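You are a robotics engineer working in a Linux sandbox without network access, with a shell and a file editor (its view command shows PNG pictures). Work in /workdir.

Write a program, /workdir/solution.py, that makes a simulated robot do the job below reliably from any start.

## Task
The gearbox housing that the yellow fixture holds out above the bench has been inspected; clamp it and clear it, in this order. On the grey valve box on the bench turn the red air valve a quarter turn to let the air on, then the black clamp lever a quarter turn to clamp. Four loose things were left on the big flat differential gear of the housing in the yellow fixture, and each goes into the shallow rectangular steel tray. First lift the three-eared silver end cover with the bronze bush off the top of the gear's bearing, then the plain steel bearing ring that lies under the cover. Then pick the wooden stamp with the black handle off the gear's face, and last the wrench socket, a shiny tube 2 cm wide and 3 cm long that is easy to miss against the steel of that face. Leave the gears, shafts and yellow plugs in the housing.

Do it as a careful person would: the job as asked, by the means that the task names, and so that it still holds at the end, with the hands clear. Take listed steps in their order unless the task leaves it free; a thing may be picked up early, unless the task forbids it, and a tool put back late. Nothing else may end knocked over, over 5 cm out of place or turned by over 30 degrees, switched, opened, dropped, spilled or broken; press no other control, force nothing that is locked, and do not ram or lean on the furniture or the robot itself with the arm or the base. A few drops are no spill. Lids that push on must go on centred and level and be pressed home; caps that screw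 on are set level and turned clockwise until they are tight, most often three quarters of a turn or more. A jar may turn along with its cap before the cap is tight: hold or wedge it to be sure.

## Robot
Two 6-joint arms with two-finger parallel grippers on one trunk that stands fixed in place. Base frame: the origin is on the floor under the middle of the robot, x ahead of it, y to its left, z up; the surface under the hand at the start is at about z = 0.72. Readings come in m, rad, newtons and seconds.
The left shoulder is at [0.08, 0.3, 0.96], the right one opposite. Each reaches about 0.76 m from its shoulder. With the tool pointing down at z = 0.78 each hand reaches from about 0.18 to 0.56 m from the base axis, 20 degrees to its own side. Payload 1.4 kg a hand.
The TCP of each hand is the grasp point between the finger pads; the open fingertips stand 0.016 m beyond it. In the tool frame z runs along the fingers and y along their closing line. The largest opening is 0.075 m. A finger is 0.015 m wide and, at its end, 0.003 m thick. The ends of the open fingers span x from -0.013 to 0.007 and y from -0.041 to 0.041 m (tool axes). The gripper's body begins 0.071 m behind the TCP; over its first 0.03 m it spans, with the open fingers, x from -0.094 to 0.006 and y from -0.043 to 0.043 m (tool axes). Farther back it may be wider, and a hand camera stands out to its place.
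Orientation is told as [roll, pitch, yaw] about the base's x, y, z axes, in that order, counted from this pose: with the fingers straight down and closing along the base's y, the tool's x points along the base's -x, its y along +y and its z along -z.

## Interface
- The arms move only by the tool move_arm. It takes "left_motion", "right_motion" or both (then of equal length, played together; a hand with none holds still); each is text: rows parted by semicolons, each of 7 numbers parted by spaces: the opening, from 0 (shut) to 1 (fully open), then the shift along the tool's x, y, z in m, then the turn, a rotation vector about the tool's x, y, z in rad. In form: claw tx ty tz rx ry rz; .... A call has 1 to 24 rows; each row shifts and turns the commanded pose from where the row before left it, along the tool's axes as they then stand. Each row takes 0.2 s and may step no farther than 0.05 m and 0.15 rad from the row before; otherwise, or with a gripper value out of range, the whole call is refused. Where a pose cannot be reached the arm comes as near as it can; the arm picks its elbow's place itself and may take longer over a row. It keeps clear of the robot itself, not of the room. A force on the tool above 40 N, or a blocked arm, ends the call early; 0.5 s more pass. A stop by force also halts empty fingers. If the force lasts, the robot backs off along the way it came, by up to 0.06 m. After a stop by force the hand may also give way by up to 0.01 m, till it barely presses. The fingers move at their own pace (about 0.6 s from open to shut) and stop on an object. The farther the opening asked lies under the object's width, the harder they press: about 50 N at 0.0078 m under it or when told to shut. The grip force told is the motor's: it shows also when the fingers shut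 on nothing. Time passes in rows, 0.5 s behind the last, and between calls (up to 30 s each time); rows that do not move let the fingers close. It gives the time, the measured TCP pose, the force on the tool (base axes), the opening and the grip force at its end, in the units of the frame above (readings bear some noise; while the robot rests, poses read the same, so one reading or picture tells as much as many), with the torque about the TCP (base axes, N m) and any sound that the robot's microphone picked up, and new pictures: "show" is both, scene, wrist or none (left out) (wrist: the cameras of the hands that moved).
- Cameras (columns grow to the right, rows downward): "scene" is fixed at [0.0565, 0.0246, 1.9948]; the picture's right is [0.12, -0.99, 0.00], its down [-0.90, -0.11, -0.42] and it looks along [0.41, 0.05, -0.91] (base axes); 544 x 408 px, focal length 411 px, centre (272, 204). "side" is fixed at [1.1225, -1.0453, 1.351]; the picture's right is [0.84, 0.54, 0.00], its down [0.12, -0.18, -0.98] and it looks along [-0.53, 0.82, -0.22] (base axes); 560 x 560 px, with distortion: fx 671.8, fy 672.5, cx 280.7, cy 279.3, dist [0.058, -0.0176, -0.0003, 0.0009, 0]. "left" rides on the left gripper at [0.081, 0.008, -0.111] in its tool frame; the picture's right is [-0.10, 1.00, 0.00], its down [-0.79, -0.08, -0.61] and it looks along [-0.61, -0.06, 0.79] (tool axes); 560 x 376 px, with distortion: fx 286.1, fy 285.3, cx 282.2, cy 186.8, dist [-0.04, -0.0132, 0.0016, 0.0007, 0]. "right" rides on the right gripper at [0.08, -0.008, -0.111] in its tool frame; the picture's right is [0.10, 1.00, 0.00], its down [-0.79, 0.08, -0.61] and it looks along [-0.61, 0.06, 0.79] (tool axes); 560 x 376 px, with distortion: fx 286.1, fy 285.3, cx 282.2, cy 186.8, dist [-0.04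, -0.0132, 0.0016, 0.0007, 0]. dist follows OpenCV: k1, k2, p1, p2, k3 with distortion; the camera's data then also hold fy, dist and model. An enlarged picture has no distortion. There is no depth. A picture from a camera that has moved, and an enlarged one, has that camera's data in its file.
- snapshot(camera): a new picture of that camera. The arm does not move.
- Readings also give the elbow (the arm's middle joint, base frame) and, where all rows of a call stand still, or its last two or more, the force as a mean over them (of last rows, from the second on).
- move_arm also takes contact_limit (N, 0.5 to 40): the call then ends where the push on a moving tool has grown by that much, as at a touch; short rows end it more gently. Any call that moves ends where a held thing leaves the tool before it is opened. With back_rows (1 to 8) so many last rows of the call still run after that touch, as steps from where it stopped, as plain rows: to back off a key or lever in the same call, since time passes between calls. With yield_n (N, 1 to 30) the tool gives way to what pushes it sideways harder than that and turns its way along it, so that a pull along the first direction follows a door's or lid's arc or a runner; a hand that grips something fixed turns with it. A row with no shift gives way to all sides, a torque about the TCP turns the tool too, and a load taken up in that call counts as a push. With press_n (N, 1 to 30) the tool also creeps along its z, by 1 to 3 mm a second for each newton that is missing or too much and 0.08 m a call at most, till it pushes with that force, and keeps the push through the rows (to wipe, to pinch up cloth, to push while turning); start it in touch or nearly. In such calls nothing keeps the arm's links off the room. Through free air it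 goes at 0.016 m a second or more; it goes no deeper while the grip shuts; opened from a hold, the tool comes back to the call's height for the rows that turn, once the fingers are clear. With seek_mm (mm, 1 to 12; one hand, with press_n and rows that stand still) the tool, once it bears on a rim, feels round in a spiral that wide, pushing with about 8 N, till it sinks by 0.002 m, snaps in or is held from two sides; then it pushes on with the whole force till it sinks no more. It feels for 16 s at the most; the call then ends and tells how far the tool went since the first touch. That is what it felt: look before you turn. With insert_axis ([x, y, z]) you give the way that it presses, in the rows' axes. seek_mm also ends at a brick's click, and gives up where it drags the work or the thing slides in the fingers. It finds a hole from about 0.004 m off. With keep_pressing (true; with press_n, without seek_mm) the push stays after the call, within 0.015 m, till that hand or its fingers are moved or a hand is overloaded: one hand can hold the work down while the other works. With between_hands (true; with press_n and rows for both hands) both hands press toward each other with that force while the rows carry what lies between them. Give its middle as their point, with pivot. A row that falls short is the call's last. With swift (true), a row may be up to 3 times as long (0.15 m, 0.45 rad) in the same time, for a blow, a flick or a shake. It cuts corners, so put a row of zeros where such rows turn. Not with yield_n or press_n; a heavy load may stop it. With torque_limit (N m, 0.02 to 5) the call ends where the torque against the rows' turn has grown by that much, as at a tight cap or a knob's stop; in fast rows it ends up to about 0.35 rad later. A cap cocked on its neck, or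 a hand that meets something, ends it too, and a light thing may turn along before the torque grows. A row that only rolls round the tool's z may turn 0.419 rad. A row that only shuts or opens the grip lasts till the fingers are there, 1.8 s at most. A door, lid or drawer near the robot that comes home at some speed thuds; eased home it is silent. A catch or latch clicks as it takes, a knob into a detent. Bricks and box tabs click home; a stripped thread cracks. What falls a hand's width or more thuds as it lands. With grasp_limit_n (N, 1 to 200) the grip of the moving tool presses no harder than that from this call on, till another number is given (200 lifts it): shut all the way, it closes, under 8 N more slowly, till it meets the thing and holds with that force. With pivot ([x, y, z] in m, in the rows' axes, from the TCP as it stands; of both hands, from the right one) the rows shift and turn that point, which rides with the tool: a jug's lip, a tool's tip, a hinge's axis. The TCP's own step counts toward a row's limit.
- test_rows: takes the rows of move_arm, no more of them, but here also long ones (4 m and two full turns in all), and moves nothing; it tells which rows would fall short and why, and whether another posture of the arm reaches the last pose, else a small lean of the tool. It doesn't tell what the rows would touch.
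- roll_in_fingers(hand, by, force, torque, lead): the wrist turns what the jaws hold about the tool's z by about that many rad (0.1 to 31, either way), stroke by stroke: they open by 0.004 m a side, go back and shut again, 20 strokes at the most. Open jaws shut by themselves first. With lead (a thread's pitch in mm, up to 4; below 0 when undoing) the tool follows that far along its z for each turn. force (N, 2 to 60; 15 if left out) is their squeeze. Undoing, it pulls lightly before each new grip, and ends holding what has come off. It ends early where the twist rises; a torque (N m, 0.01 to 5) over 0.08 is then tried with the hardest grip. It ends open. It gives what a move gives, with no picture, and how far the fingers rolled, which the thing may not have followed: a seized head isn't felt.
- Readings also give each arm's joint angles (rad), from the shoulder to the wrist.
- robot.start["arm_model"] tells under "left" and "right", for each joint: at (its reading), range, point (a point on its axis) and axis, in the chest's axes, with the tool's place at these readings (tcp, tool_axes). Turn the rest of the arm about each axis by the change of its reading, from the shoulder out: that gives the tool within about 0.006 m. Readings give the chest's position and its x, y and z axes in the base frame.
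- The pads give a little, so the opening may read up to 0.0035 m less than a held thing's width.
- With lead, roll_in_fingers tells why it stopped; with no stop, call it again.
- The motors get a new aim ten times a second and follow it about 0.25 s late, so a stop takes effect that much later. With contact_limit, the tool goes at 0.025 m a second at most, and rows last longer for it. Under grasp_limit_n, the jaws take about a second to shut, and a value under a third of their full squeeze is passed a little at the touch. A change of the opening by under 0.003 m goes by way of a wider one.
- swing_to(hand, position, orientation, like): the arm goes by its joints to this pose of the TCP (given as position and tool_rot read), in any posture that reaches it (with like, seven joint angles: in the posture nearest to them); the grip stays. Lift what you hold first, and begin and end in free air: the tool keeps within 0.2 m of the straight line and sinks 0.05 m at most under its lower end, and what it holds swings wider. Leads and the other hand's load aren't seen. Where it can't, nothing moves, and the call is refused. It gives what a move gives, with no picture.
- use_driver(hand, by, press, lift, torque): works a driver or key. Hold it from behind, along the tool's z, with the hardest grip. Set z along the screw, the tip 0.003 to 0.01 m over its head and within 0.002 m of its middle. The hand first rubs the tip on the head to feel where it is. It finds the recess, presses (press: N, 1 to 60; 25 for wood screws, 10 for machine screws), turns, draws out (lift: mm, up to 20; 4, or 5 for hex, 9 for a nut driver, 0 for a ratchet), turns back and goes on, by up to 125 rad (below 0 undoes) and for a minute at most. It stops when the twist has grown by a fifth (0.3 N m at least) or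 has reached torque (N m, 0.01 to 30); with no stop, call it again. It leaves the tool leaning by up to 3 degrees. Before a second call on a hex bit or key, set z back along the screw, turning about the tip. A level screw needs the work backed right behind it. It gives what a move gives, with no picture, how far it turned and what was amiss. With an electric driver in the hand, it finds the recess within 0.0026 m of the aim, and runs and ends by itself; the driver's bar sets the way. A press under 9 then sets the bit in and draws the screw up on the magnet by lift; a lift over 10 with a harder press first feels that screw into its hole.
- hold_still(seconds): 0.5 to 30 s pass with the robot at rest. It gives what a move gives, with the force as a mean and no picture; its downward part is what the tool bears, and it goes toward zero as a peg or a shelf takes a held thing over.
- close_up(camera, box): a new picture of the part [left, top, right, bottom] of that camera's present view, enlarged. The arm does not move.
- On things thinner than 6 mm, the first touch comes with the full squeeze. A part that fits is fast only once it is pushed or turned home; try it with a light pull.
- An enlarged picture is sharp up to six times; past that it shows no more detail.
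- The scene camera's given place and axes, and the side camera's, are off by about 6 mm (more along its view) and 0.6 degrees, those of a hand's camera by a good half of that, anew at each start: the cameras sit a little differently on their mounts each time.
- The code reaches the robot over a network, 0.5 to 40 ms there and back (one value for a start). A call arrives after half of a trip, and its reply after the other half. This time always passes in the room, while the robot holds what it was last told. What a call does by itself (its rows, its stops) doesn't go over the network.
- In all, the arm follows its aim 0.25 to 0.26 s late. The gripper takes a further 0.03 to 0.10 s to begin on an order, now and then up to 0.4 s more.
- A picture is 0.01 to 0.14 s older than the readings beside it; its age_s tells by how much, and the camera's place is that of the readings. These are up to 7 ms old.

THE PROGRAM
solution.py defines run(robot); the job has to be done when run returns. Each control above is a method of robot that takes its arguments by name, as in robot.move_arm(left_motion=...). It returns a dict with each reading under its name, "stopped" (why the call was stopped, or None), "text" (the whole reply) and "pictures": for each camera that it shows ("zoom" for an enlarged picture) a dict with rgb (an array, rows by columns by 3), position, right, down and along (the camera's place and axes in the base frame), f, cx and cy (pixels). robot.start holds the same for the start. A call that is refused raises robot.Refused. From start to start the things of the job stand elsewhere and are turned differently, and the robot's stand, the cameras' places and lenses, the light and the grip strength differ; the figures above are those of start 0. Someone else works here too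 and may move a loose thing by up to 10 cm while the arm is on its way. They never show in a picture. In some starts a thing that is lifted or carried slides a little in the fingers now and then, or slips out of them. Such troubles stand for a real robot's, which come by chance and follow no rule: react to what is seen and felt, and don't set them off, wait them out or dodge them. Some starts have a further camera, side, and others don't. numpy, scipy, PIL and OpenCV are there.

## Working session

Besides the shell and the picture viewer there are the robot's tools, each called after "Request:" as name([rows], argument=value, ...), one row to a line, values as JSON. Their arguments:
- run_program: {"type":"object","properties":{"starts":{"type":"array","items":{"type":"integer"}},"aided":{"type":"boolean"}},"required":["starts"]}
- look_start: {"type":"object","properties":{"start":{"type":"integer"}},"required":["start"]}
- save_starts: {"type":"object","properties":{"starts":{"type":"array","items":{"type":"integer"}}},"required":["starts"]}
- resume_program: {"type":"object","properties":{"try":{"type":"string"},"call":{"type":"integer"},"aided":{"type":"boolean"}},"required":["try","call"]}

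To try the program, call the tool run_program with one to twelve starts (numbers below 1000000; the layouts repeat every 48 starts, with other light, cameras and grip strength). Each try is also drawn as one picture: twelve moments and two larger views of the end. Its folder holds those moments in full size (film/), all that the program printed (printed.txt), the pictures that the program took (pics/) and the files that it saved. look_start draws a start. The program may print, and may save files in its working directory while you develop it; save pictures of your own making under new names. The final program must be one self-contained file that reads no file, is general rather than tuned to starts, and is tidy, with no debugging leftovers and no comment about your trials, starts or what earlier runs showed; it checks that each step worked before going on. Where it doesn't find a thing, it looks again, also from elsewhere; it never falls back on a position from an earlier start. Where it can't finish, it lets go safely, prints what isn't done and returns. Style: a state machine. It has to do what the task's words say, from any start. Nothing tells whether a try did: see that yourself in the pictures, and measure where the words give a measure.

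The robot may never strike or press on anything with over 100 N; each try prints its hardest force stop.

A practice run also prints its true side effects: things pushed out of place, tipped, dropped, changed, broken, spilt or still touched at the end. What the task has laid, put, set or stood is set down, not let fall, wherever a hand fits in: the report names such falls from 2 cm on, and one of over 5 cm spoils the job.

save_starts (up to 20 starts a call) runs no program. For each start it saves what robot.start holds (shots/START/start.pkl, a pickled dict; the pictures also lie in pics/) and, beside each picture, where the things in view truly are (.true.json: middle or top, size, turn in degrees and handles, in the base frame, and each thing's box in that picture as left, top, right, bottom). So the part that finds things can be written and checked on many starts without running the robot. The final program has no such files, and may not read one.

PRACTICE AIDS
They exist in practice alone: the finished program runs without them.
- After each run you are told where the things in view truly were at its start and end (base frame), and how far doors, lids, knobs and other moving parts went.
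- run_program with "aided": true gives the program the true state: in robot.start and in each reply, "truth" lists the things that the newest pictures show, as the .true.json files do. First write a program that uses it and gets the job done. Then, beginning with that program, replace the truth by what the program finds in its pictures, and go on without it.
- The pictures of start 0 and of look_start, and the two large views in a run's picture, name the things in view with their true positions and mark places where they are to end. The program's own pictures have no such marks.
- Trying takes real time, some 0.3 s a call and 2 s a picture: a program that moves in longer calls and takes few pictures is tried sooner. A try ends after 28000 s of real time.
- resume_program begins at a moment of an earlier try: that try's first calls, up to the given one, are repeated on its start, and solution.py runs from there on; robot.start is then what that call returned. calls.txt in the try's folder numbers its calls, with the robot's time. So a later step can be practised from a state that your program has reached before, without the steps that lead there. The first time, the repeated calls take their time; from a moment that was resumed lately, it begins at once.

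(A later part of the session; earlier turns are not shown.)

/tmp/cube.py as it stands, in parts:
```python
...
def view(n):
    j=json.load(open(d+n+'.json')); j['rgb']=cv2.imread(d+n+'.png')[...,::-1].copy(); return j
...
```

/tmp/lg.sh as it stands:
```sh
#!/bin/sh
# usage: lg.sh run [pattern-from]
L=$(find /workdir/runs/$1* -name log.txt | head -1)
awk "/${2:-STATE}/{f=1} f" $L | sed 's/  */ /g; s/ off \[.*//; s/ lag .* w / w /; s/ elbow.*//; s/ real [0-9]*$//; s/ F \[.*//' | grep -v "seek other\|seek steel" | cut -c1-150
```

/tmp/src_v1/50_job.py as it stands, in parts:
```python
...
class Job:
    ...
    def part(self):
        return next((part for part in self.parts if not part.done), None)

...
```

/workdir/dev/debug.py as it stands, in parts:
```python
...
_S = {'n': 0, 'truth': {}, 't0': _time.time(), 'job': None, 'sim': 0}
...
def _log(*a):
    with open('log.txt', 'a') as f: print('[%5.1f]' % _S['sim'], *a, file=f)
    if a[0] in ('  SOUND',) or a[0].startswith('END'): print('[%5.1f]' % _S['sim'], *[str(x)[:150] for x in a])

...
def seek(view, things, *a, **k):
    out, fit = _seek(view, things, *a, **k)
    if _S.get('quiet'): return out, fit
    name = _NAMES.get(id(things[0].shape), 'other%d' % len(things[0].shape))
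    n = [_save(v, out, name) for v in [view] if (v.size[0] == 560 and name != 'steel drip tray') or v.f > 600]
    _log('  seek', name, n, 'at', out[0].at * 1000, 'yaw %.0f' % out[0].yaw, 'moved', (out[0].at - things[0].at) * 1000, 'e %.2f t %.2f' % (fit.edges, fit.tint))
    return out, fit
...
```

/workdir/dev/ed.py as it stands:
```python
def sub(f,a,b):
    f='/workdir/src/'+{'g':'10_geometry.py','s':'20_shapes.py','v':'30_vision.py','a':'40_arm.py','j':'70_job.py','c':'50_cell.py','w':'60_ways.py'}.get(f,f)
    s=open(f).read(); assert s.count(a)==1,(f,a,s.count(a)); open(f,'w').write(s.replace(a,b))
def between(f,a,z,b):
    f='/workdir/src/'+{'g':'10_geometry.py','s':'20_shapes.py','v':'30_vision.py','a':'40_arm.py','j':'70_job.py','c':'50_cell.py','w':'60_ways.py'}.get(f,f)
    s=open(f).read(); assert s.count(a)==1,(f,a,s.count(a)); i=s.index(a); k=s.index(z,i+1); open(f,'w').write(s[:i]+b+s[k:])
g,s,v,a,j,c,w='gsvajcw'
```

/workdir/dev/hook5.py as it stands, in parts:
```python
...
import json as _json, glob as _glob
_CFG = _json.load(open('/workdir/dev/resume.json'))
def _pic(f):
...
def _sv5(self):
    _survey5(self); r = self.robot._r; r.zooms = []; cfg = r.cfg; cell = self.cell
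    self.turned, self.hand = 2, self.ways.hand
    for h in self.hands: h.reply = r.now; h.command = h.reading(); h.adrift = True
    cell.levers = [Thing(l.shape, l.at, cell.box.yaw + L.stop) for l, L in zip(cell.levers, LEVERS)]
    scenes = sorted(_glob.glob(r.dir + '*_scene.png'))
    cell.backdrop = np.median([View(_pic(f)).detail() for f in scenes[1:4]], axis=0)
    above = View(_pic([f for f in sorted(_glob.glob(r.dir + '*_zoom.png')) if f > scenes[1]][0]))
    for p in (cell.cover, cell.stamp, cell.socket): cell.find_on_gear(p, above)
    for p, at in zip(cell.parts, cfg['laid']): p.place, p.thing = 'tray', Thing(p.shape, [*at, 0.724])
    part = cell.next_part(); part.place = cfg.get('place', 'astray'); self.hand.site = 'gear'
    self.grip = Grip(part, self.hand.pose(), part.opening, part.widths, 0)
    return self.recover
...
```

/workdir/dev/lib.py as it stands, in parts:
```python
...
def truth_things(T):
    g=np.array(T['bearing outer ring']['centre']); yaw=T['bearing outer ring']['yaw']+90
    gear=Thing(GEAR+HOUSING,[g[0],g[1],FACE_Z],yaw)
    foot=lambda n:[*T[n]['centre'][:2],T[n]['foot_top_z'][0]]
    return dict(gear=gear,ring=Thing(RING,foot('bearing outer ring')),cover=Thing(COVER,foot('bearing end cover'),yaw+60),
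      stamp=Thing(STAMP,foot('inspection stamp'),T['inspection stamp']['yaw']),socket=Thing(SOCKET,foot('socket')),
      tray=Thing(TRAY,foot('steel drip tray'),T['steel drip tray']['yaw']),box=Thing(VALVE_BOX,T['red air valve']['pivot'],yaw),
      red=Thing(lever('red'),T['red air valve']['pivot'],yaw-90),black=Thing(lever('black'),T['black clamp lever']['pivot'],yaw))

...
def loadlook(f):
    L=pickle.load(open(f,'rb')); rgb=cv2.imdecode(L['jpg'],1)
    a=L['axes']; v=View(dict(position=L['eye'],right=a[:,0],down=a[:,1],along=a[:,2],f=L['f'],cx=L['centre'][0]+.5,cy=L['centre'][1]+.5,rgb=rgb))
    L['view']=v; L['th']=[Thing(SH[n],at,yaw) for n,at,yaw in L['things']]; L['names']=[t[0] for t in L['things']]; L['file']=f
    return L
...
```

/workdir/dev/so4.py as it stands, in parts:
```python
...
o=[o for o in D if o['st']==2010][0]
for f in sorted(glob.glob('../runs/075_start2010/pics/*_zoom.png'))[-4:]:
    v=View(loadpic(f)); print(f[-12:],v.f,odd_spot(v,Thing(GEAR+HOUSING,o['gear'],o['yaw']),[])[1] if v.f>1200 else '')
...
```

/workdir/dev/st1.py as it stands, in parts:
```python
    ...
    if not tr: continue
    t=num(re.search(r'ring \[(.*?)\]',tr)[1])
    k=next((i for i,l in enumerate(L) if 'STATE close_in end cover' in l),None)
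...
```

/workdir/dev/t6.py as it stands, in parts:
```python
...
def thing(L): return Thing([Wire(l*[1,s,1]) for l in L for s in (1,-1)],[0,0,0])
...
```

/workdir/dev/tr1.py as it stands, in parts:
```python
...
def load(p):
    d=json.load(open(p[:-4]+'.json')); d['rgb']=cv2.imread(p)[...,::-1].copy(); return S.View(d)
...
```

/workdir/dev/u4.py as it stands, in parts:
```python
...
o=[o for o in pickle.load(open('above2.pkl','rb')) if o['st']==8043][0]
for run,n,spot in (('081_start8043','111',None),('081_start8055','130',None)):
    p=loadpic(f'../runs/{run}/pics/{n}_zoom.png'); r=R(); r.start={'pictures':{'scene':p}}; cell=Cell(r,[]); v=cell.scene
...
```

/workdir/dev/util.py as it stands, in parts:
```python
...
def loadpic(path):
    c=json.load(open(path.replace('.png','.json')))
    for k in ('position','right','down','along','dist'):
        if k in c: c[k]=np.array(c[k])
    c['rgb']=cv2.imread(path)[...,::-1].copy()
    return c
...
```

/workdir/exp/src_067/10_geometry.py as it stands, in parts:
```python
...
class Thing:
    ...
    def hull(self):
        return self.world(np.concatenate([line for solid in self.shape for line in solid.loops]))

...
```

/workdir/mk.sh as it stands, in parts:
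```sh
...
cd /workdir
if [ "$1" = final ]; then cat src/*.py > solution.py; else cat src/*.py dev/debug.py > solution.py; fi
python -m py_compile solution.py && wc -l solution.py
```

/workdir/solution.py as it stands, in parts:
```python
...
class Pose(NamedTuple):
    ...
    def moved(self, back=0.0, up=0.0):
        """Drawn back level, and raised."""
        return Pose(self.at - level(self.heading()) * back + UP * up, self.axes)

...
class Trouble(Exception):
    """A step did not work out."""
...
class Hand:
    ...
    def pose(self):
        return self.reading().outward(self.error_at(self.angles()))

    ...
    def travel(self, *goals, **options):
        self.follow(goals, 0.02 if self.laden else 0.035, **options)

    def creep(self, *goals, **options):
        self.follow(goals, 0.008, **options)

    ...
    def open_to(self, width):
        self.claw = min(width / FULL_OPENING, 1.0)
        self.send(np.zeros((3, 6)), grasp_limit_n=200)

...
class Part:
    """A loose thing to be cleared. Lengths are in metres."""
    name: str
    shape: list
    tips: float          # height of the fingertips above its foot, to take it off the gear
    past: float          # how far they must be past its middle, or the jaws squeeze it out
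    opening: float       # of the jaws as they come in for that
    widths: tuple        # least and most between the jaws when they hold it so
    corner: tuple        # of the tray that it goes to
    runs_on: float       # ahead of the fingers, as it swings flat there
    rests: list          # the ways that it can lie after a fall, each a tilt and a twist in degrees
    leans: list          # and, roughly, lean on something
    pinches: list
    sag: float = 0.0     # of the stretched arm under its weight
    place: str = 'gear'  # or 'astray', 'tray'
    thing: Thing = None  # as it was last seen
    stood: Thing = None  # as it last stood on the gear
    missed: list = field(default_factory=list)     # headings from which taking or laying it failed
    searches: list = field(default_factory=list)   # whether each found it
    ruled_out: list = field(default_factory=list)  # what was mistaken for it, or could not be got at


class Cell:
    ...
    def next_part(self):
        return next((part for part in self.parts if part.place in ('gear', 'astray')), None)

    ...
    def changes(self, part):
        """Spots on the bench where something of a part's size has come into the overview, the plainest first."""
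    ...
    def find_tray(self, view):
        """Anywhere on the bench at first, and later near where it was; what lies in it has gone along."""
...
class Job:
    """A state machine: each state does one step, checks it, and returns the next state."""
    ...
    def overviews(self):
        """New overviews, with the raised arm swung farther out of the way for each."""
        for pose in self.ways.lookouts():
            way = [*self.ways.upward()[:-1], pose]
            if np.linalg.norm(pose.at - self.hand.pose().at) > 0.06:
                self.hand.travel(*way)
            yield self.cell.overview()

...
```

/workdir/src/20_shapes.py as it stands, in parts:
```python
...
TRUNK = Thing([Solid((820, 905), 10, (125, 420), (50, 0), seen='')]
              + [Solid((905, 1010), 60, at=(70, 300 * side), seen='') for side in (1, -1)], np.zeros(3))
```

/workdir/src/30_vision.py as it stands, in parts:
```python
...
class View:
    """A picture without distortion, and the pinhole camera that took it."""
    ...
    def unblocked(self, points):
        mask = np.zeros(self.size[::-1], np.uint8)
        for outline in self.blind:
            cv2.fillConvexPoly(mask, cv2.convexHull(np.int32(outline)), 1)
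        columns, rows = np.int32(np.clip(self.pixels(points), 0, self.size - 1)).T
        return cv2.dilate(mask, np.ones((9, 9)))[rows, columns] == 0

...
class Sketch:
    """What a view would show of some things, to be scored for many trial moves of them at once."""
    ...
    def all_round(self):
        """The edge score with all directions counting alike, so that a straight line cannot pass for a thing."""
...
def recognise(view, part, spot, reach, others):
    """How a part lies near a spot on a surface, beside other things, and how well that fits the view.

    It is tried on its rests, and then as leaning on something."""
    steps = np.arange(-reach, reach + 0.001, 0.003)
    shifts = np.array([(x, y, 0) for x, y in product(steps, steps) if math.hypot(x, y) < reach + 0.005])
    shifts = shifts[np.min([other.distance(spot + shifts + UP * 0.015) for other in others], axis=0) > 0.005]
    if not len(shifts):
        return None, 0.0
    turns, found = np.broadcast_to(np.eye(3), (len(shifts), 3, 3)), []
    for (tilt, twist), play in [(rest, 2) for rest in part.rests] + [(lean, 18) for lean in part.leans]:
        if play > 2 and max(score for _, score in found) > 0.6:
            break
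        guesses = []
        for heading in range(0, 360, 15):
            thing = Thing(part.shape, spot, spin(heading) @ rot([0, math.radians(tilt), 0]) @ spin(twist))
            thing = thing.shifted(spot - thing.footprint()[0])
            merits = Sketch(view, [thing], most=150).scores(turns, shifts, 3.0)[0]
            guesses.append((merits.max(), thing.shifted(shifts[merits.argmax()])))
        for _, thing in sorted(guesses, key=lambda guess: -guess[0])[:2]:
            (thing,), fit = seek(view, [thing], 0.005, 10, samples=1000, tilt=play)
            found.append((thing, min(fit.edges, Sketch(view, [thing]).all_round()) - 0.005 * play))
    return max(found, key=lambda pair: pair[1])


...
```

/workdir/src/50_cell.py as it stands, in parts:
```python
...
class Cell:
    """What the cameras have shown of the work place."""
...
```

```bash
cd /workdir && for f in runs/0*/log.txt; do n=$(grep -c "recognise " $f); [ $n -gt 0 ] && echo -n "$(echo $f | cut -d/ -f2 | sed 's/start//'):$n "; done; echo; grep -h "recognise [bis]" runs/0[67]*/log.txt | sed 's/  */ /g; s/^\[[^]]*\] recognise //; s/spot.*foot//' | awk '{print}' | cut -c1-70 | head -40
```

```text
013_15:1 021_4:5 022_4:3 038_55:6 040_116:1 040_131:6 041_115:8 041_67:2 042_10:8 042_11:47 042_13:13 042_14:5 042_17:33 042_36:24 043_52:5 043_64:1 044_11:69 044_13:45 044_17:18 044_19:31 044_36:47 044_40:30 045_11:6 045_13:7 045_19:11 045_22:17 045_36:67 045_40:7 046_23:13 046_26:3 046_31:4 049_13:10 049_19:4 049_2:7 049_28:6 049_35:12 049_7:6 050_3001:7 051_3009:2 051_3015:2 056_3026:1 056_3038:2 056_3039:5 056_3043:2 056_52:2 058_0:3 058_11:3 058_13:7 058_17:3 058_3043:3 058_5:6 058_7:2 058_9:7 059_11:1 059_13:8 059_17:1 059_22:2 059_3043:2 059_8:3 060_3009:4 060_4017:2 065_4017:2 066_19:6 066_6007:1 066_6010:12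 066_6021:1 066_6045:2 067_6008:10 067_6015:7 067_6020:22 067_6023:1 067_6031:1 067_6035:12 067_6042:5 068_6020:7 068_7011:2 068_7014:1 068_7019:3 069_7010:6 069_7024:4 069_7027:3 069_7030:10 069_7033:4 069_7053:2 075_2010:1 082_8039:6 082_8043:4 082_8055:8 084_8043:39 085_8039:1 
bearing end cover 29  [401.7 263.3 719.6] tilt 1 e 0.74
bearing end cover 31  [405.3 266.3 719.4] tilt 1 e 0.50
bearing end cover 37  [383.5 266.8 719.3] tilt 1 e 0.73
bearing end cover 39  [388.3 269.3 718.6] tilt 2 e 0.52
bearing end cover 42  [ 730.4 236.1 1158.4] tilt 133 e 0.31
bearing end cover 59  [ 635.7 260.1 1161. ] tilt 138 e 0.30
bearing end cover 32  [429.1 260.8 719.2] tilt 1 e 0.78
bearing end cover 34  [429.2 263.8 719.7] tilt 0 e 0.51
bearing end cover 32  [ 174.2 -398.1 719.3] tilt 23 e 0.49
bearing end cover 35  [ 179.9 -395.9 736.2] tilt 25 e 0.49
bearing end cover 36  [ 609.3 -305.4 1161.3] tilt 138 e 0.22
bearing end cover 38  [ 174. -405.7 719.9] tilt 180 e 0.58
bearing end cover 46  [ 611.4 -313.2 1161.5] tilt 139 e 0.23
bearing end cover 63  [ 609.4 -305.2 1161.3] tilt 138 e 0.23
bearing outer ring 42  [351.9 221.5 717.6] tilt 4 e 0.87
bearing outer ring 44  [346.4 225.9 717.8] tilt 4 e 0.58
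socket 76  [ 372. -300.7 719.7] tilt 2 e 0.52
socket 77  [ 459. -201.5 720. ] tilt 87 e 0.26
socket 78  [ 380.7 -181.6 720. ] tilt 83 e 0.36
socket 81  [ 372. -300.9 719.7] tilt 2 e 0.55
socket 82  [ 454.1 -167.8 719.5] tilt 3 e 0.23
socket 83  [ 380.9 -181.7 720. ] tilt 83 e 0.35
socket 86  [ 372. -300.9 719.7] tilt 2 e 0.55
socket 87  [ 454.1 -167.5 719.5] tilt 3 e 0.24
socket 88  [ 381.1 -181.7 720.1] tilt 82 e 0.36
socket 89  [ 372.1 -301. 719.7] tilt 2 e 0.58
socket 74  [424.3 -48.7 719.8] tilt 1 e 0.58
bearing outer ring 59  [376.9 143.5 719. ] tilt 2 e 0.70
bearing outer ring 61  [381.5 146. 719. ] tilt 178 e 0.74
bearing outer ring 41  [316.8 258.8 716.9] tilt 5 e 0.72
bearing outer ring 43  [306.2 264.5 719.3] tilt 1 e 0.63
socket 74  [347.1 -72.6 719.2] tilt 5 e 0.54
socket 75  [430.5 58.4 720. ] tilt 84 e 0.41
socket 78  [347.2 -72.6 719.2] tilt 5 e 0.53
socket 79  [653.1 395.5 720. ] tilt 83 e 0.38
socket 80  [430.5 58.4 720. ] tilt 83 e 0.42
socket 83  [347.2 -72.5 719.2] tilt 5 e 0.51
socket 84  [347.5 -72.3 719. ] tilt 6 e 0.49
socket 83  [ 355. -192.2 719.5] tilt 3 e 0.45
socket 84  [468.5 -71.1 719.7] tilt 2 e 0.20
```

```bash
cd /workdir/dev && export OMP_NUM_THREADS=1 OPENBLAS_NUM_THREADS=1; python - <<'E'
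from ed import *
sub(v,'''            found.append((thing, min(fit.edges, Sketch(view, [thing]).all_round()) - 0.005 * play))
''','''            doubt = 0.005 * play + 0.3 * np.mean(~view.unblocked(thing.hull()))
            found.append((thing, min(fit.edges, Sketch(view, [thing]).all_round()) - doubt))
''')
E
cat > u7.py <<'E'
from lib import *
import sys
class R: pass
r=R(); r.start=load(8043)[0]; cell=Cell(r,[])
P={'socket':cell.socket,'inspection stamp':cell.stamp,'bearing outer ring':cell.ring}
for f in sorted(glob.glob('../runs/0[5-8]*/log.txt'))[int(sys.argv[1])::2]:
    T=open(f).read(); L=re.findall(r'recognise (socket|inspection stamp|bearing outer ring) \d+ spot \[(.*?)\] foot \[(.*?)\] tilt (\d+) e (\S+)',T)
    Z=sorted(glob.glob(f[:-7]+'pics/*_zoom.png'))
    if not L or not Z: continue
    V=[]
    for z in Z[5:]:
        c=json.load(open(z[:-3]+'json')); ray=np.array(c['along'])+np.array(c['right'])*(272-c['cx'])/c['f']+np.array(c['down'])*(204-c['cy'])/c['f']; s=(0.72-c['position'][2])/ray[2]
        V.append((z,c['position']+s*ray,s*np.linalg.norm(ray)*204/c['f']))
    done=[]; out=[]
    for name,spot,foot,tilt,e in L:
        spot=np.array(spot.split(),float)/1000; foot=np.array(foot.split(),float)/1000
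        m=[z for z,c,rad in V if np.linalg.norm(c-spot)<0.008 and rad<0.11]
        if not m or any(np.linalg.norm(spot-d)<0.03 for d in done): continue
        done.append(spot); tr=[np.array(x.split(),float)/1000 for x in re.findall('TRUTH '+name+r' \[(.*?)\]',T)]
        t,s=recognise(View(loadpic(m[0])),P[name],spot,0.03,[TRUNK])
        out.append('%s%s t%s %s>%.2f'%(name[-5:],'+' if min(np.linalg.norm((x-foot)[:2]) for x in tr)<0.03 else '-',tilt,e,s))
    print(f.split('/')[2].replace('start',''),'; '.join(out),flush=True)
E
timeout 100 python u7.py 0 > /tmp/a0.txt & timeout 100 python u7.py 1; wait; cat /tmp/a0.txt; /tmp/lg.sh 082_start8043 "STATE check_laid socket" | grep -v move | head -14
```

```text
069_7010 ocket+ t5 0.54>0.51; ocket- t85 0.33>0.30
069_7024 ocket+ t87 0.54>0.55; ocket- t83 0.28>0.23; ocket- t85 0.27>0.60
069_7033 ocket+ t1 0.53>0.51
075_2010 
082_8043 ocket+ t4 0.45>0.46
085_8039 
069_7027 ocket- t85 0.42>0.39; ocket- t86 0.28>0.45
069_7030 ocket+ t3 0.44>0.44; ocket- t86 0.38>0.43
069_7053 ocket- t82 0.37>0.32; ocket+ t2 0.60>0.61
082_8039 ocket+ t1 0.52>0.49
082_8055  ring- t0 0.23>0.26
[402.1] STATE check_laid socket
[405.8] TRUTH socket [ 401. -166. 738.] 171.0 tilt 0 [0.724, 0.752]
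[405.8] register tray 64 e 0.64
[408.3] register tray 66 e 0.68
[408.3] STATE search socket
[415.4] changes 69 1
[415.4] recognise socket 70 spot [ 404.6 -176. 720. ] foot [ 408.2 -173.6 719.3] tilt 4 e 0.45
[419.3] changes 72 1
[419.3] recognise socket 73 spot [ 404.6 -176. 720. ] foot [ 408.2 -173.6 719.3] tilt 4 e 0.48
[423.0] changes 75 1
[423.0] recognise socket 76 spot [ 404.6 -176. 720. ] foot [ 408.1 -173.6 719.2] tilt 5 e 0.47
[423.0] recognise socket 77 spot [ 405.5 -175.3 720. ] foot [ 408.7 -173. 719.6] tilt 3 e 0.45
[423.0] STATE withdraw
[429.9] END
```

```bash
cd /workdir/dev && python - <<'E'
from ed import *
sub(j,'''        cell = self.cell
        for view in self.overviews():
            cell.find_tray(view)
            yield from ((spot, 0.03) for spot in islice(cell.changes(part), 4))
''','''        cell, spots = self.cell, []
        for view in self.overviews():
            cell.find_tray(view)
            for spot in islice(cell.changes(part), 4):
                if all(np.linalg.norm(spot - other) > 0.005 for other in spots):
                    spots.append(spot)
                    yield spot, 0.03
''')
import json
C=json.load(open('resume.json')); C.append({"run":"081_start8043","time":399.9,"laid":[],"searches":[True]}); json.dump(C,open('resume.json','w'))
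s=open('hook5.py').read().replace("self.hand.site = 'gear'\n","self.hand.site = 'gear'; part.searches = cfg.get('searches', [])\n"); open('hook5.py','w').write(s)
s=open('debug.py').read().replace("    if _S.get('quiet'): return out, fit\n","    if _S.get('quiet') or 15000 in a[3:4]: return out, fit\n"); open('debug.py','w').write(s)
E
cd ..; cat src/*.py dev/debug.py dev/hook5.py > solution.py; python -m py_compile solution.py; grep " 399.9 \| 398.5 " runs/084_start8043/calls.txt
```

```text
153 398.5 s move_arm
154 399.9 s move_arm
```

Request:
resume_program(try="084_start8043", call=154, aided=true)

```text
start 8043: the program ran to its end; ended at 623 s after 71 calls; force stops 0; side effects: none; picture: runs/086_start8043/film.png
truly, at the start (base frame, m): red air valve middle [0.58, -0.146, 0.794], turned to 0.0 degrees (shut 0.0, open 90.0); black clamp lever middle [0.596, -0.255, 0.794], turned to 90.0 degrees (shut 0.0, open 90.0); bearing end cover middle [0.63, 0.246, 1.227], turned -90.0 degrees; steel drip tray middle [0.344, -0.192, 0.732], turned 55.0 degrees; bearing outer ring middle [0.627, 0.249, 1.209], turned -90.0 degrees; inspection stamp middle [0.558, 0.208, 1.195], turned -59.0 degrees; socket middle [0.565, 0.29, 1.175], turned -90.0 degrees; taper roller bearing middle [0.56, 0.31, 0.735], turned -90.0 degrees; taper roller bearing middle [0.56, 0.23, 0.735], turned -60.0 degrees; taper roller bearing middle [0.56, 0.15, 0.735], turned -30.0 degrees; blue parts tray middle [0.61, 0.19, 0.729], turned -90.0 degrees; plugs drawer middle [0.386, -0.07, 0.597], slid to 0.0 (shut 0.0, open 0.36); taper roller bearing middle [0.56, 0.07, 0.735], turned 0.0 degrees; bolts drawer middle [0.386, -0.57, 0.597], slid to 0.0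 (shut 0.0, open 0.36); differential gear middle [0.627, 0.249, 1.111], turned -39.0 degrees; gauge power key middle [0.628, -0.63, 0.855], slid to -0.0 (shut 0.0, open 0.002)
truly, at the end (base frame, m): red air valve middle [0.596, -0.13, 0.794], turned to 90.0 degrees (shut 0.0, open 90.0); black clamp lever middle [0.58, -0.271, 0.794], turned to -0.0 degrees (shut 0.0, open 90.0); bearing end cover middle [0.372, -0.235, 0.745], turned -175.0 degrees; steel drip tray middle [0.344, -0.192, 0.732], turned 55.0 degrees; bearing outer ring middle [0.627, 0.249, 1.209], turned -90.0 degrees; inspection stamp middle [0.562, 0.187, 1.195], turned -63.0 degrees; socket middle [0.565, 0.29, 1.175], turned -90.0 degrees; bronze bush middle [0.372, -0.235, 0.734], slid to 0.0 (shut 0.0, open 0.011); plugs drawer middle [0.386, -0.07, 0.597], slid to 0.0 (shut 0.0, open 0.36); taper roller bearing middle [0.56, 0.07, 0.735], turned 0.0 degrees; gauge power key middle [0.628, -0.63, 0.855], slid to -0.0 (shut 0.0, open 0.002); bolts drawer middle [0.386, -0.57, 0.597], slid to 0.0 (shut 0.0, open 0.36); gauge lifting lever middle [0.645, -0.674, 0.858], turned to -0.0 degrees (shut 0.0, open 60.0); gauge plunger middle [0.64, -0.63, 0.801], slid to -0.0 (shut 0.0, open 0.037); taper roller bearing middle [0.56, 0.15, 0.735], turned -30.0 degrees
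truly, parts that move: red air valve turns from 0 (shut) to 90 (open) degrees: 0 at the start, 0 to 90 on the way, 90 at the end; black clamp lever turns from 0 (shut) to 90 (open) degrees: 90 at the start, -0 to 90 on the way, -0 at the end; plugs drawer slides from 0 (shut) to 360 (open) mm: 0 at the start, 0 to 0 on the way, 0 at the end; bolts drawer slides from 0 (shut) to 360 (open) mm: 0 at the start, 0 to 0 on the way, 0 at the end; gauge power key slides from 0 (shut) to 2 (open) mm: -0 at the start, -0 to -0 on the way, -0 at the end; yellow clamp jaw slides from -3 (shut) to 40 (open) mm: 0.7 at the start, 0.7 to 0.7 on the way, 0.7 at the end; gauge lifting lever turns from 0 (shut) to 60 (open) degrees: -0 at the start, -0 to -0 on the way, -0 at the end; gauge plunger slides from 0 (shut) to 37 (open) mm: -0 at the start, -0 to -0 on the way, -0 at the end
RECOVERED
Not done: the bearing ring, the stamp, the socket.
[621.5] END real 298
```

```bash
cd /workdir && cat > dev/hook6.py <<'E'


# ================================================================ drop test
import os as _os
_rng = np.random.default_rng(int.from_bytes(_os.urandom(4), 'big'))
_dropped = set()
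_survey = Job.survey
def _sv(self):
    _survey(self); self.turned = 2
    return self.leave_levers
_sv.__name__ = 'survey'; Job.survey = _sv
_lift = Job.lift
def _lf(self):
    part = self.grip.part
    if self.hand.site != 'gear' or part.name in _dropped or _rng.random() < {'end cover': 0.6, 'bearing ring': 0.5}.get(part.name, 0.0): return _lift(self)
    _dropped.add(part.name)
    hand, start = self.hand, self.hand.pose()
    hand.laden, part.place = True, 'astray'
    for _ in range(4):
        if hand.pose().at[2] < start.at[2] + 0.013:
            hand.creep(start.moved(0.007, 0.022), lead=0.045)
    back = _rng.uniform(0.007, 0.13 if part in self.cell.parts[:2] else 0.07)
    hand.travel(start.moved(back, np.interp(back, (0.007, 0.04, 0.11), (0.022, 0.047, 0.07))), lead=0.04)
    _log('DROP', part.name, round(back * 1000)); print('DROP', part.name, round(back * 1000))
    hand.open_to(part.opening); hand.claw = 0
    raise Trouble('dropped')
_lf.__name__ = 'lift'; Job.lift = _lf
def _gu(self):
    part = self.cell.next_part(); print('LOST', part.name); _log('LOST', part.name); part.place = 'lost'
    return self.recover
_gu.__name__ = 'give_up'; Job.give_up = _gu
_resume = Job.resume
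def _rs(self):
    if _time.time() - _S['t0'] > 560: print('CAP'); return None
    return _resume(self)
_rs.__name__ = 'resume'; Job.resume = _rs
E
cat src/*.py dev/debug.py dev/hook6.py > solution.py; python -m py_compile solution.py
```

```text
(no output)
```

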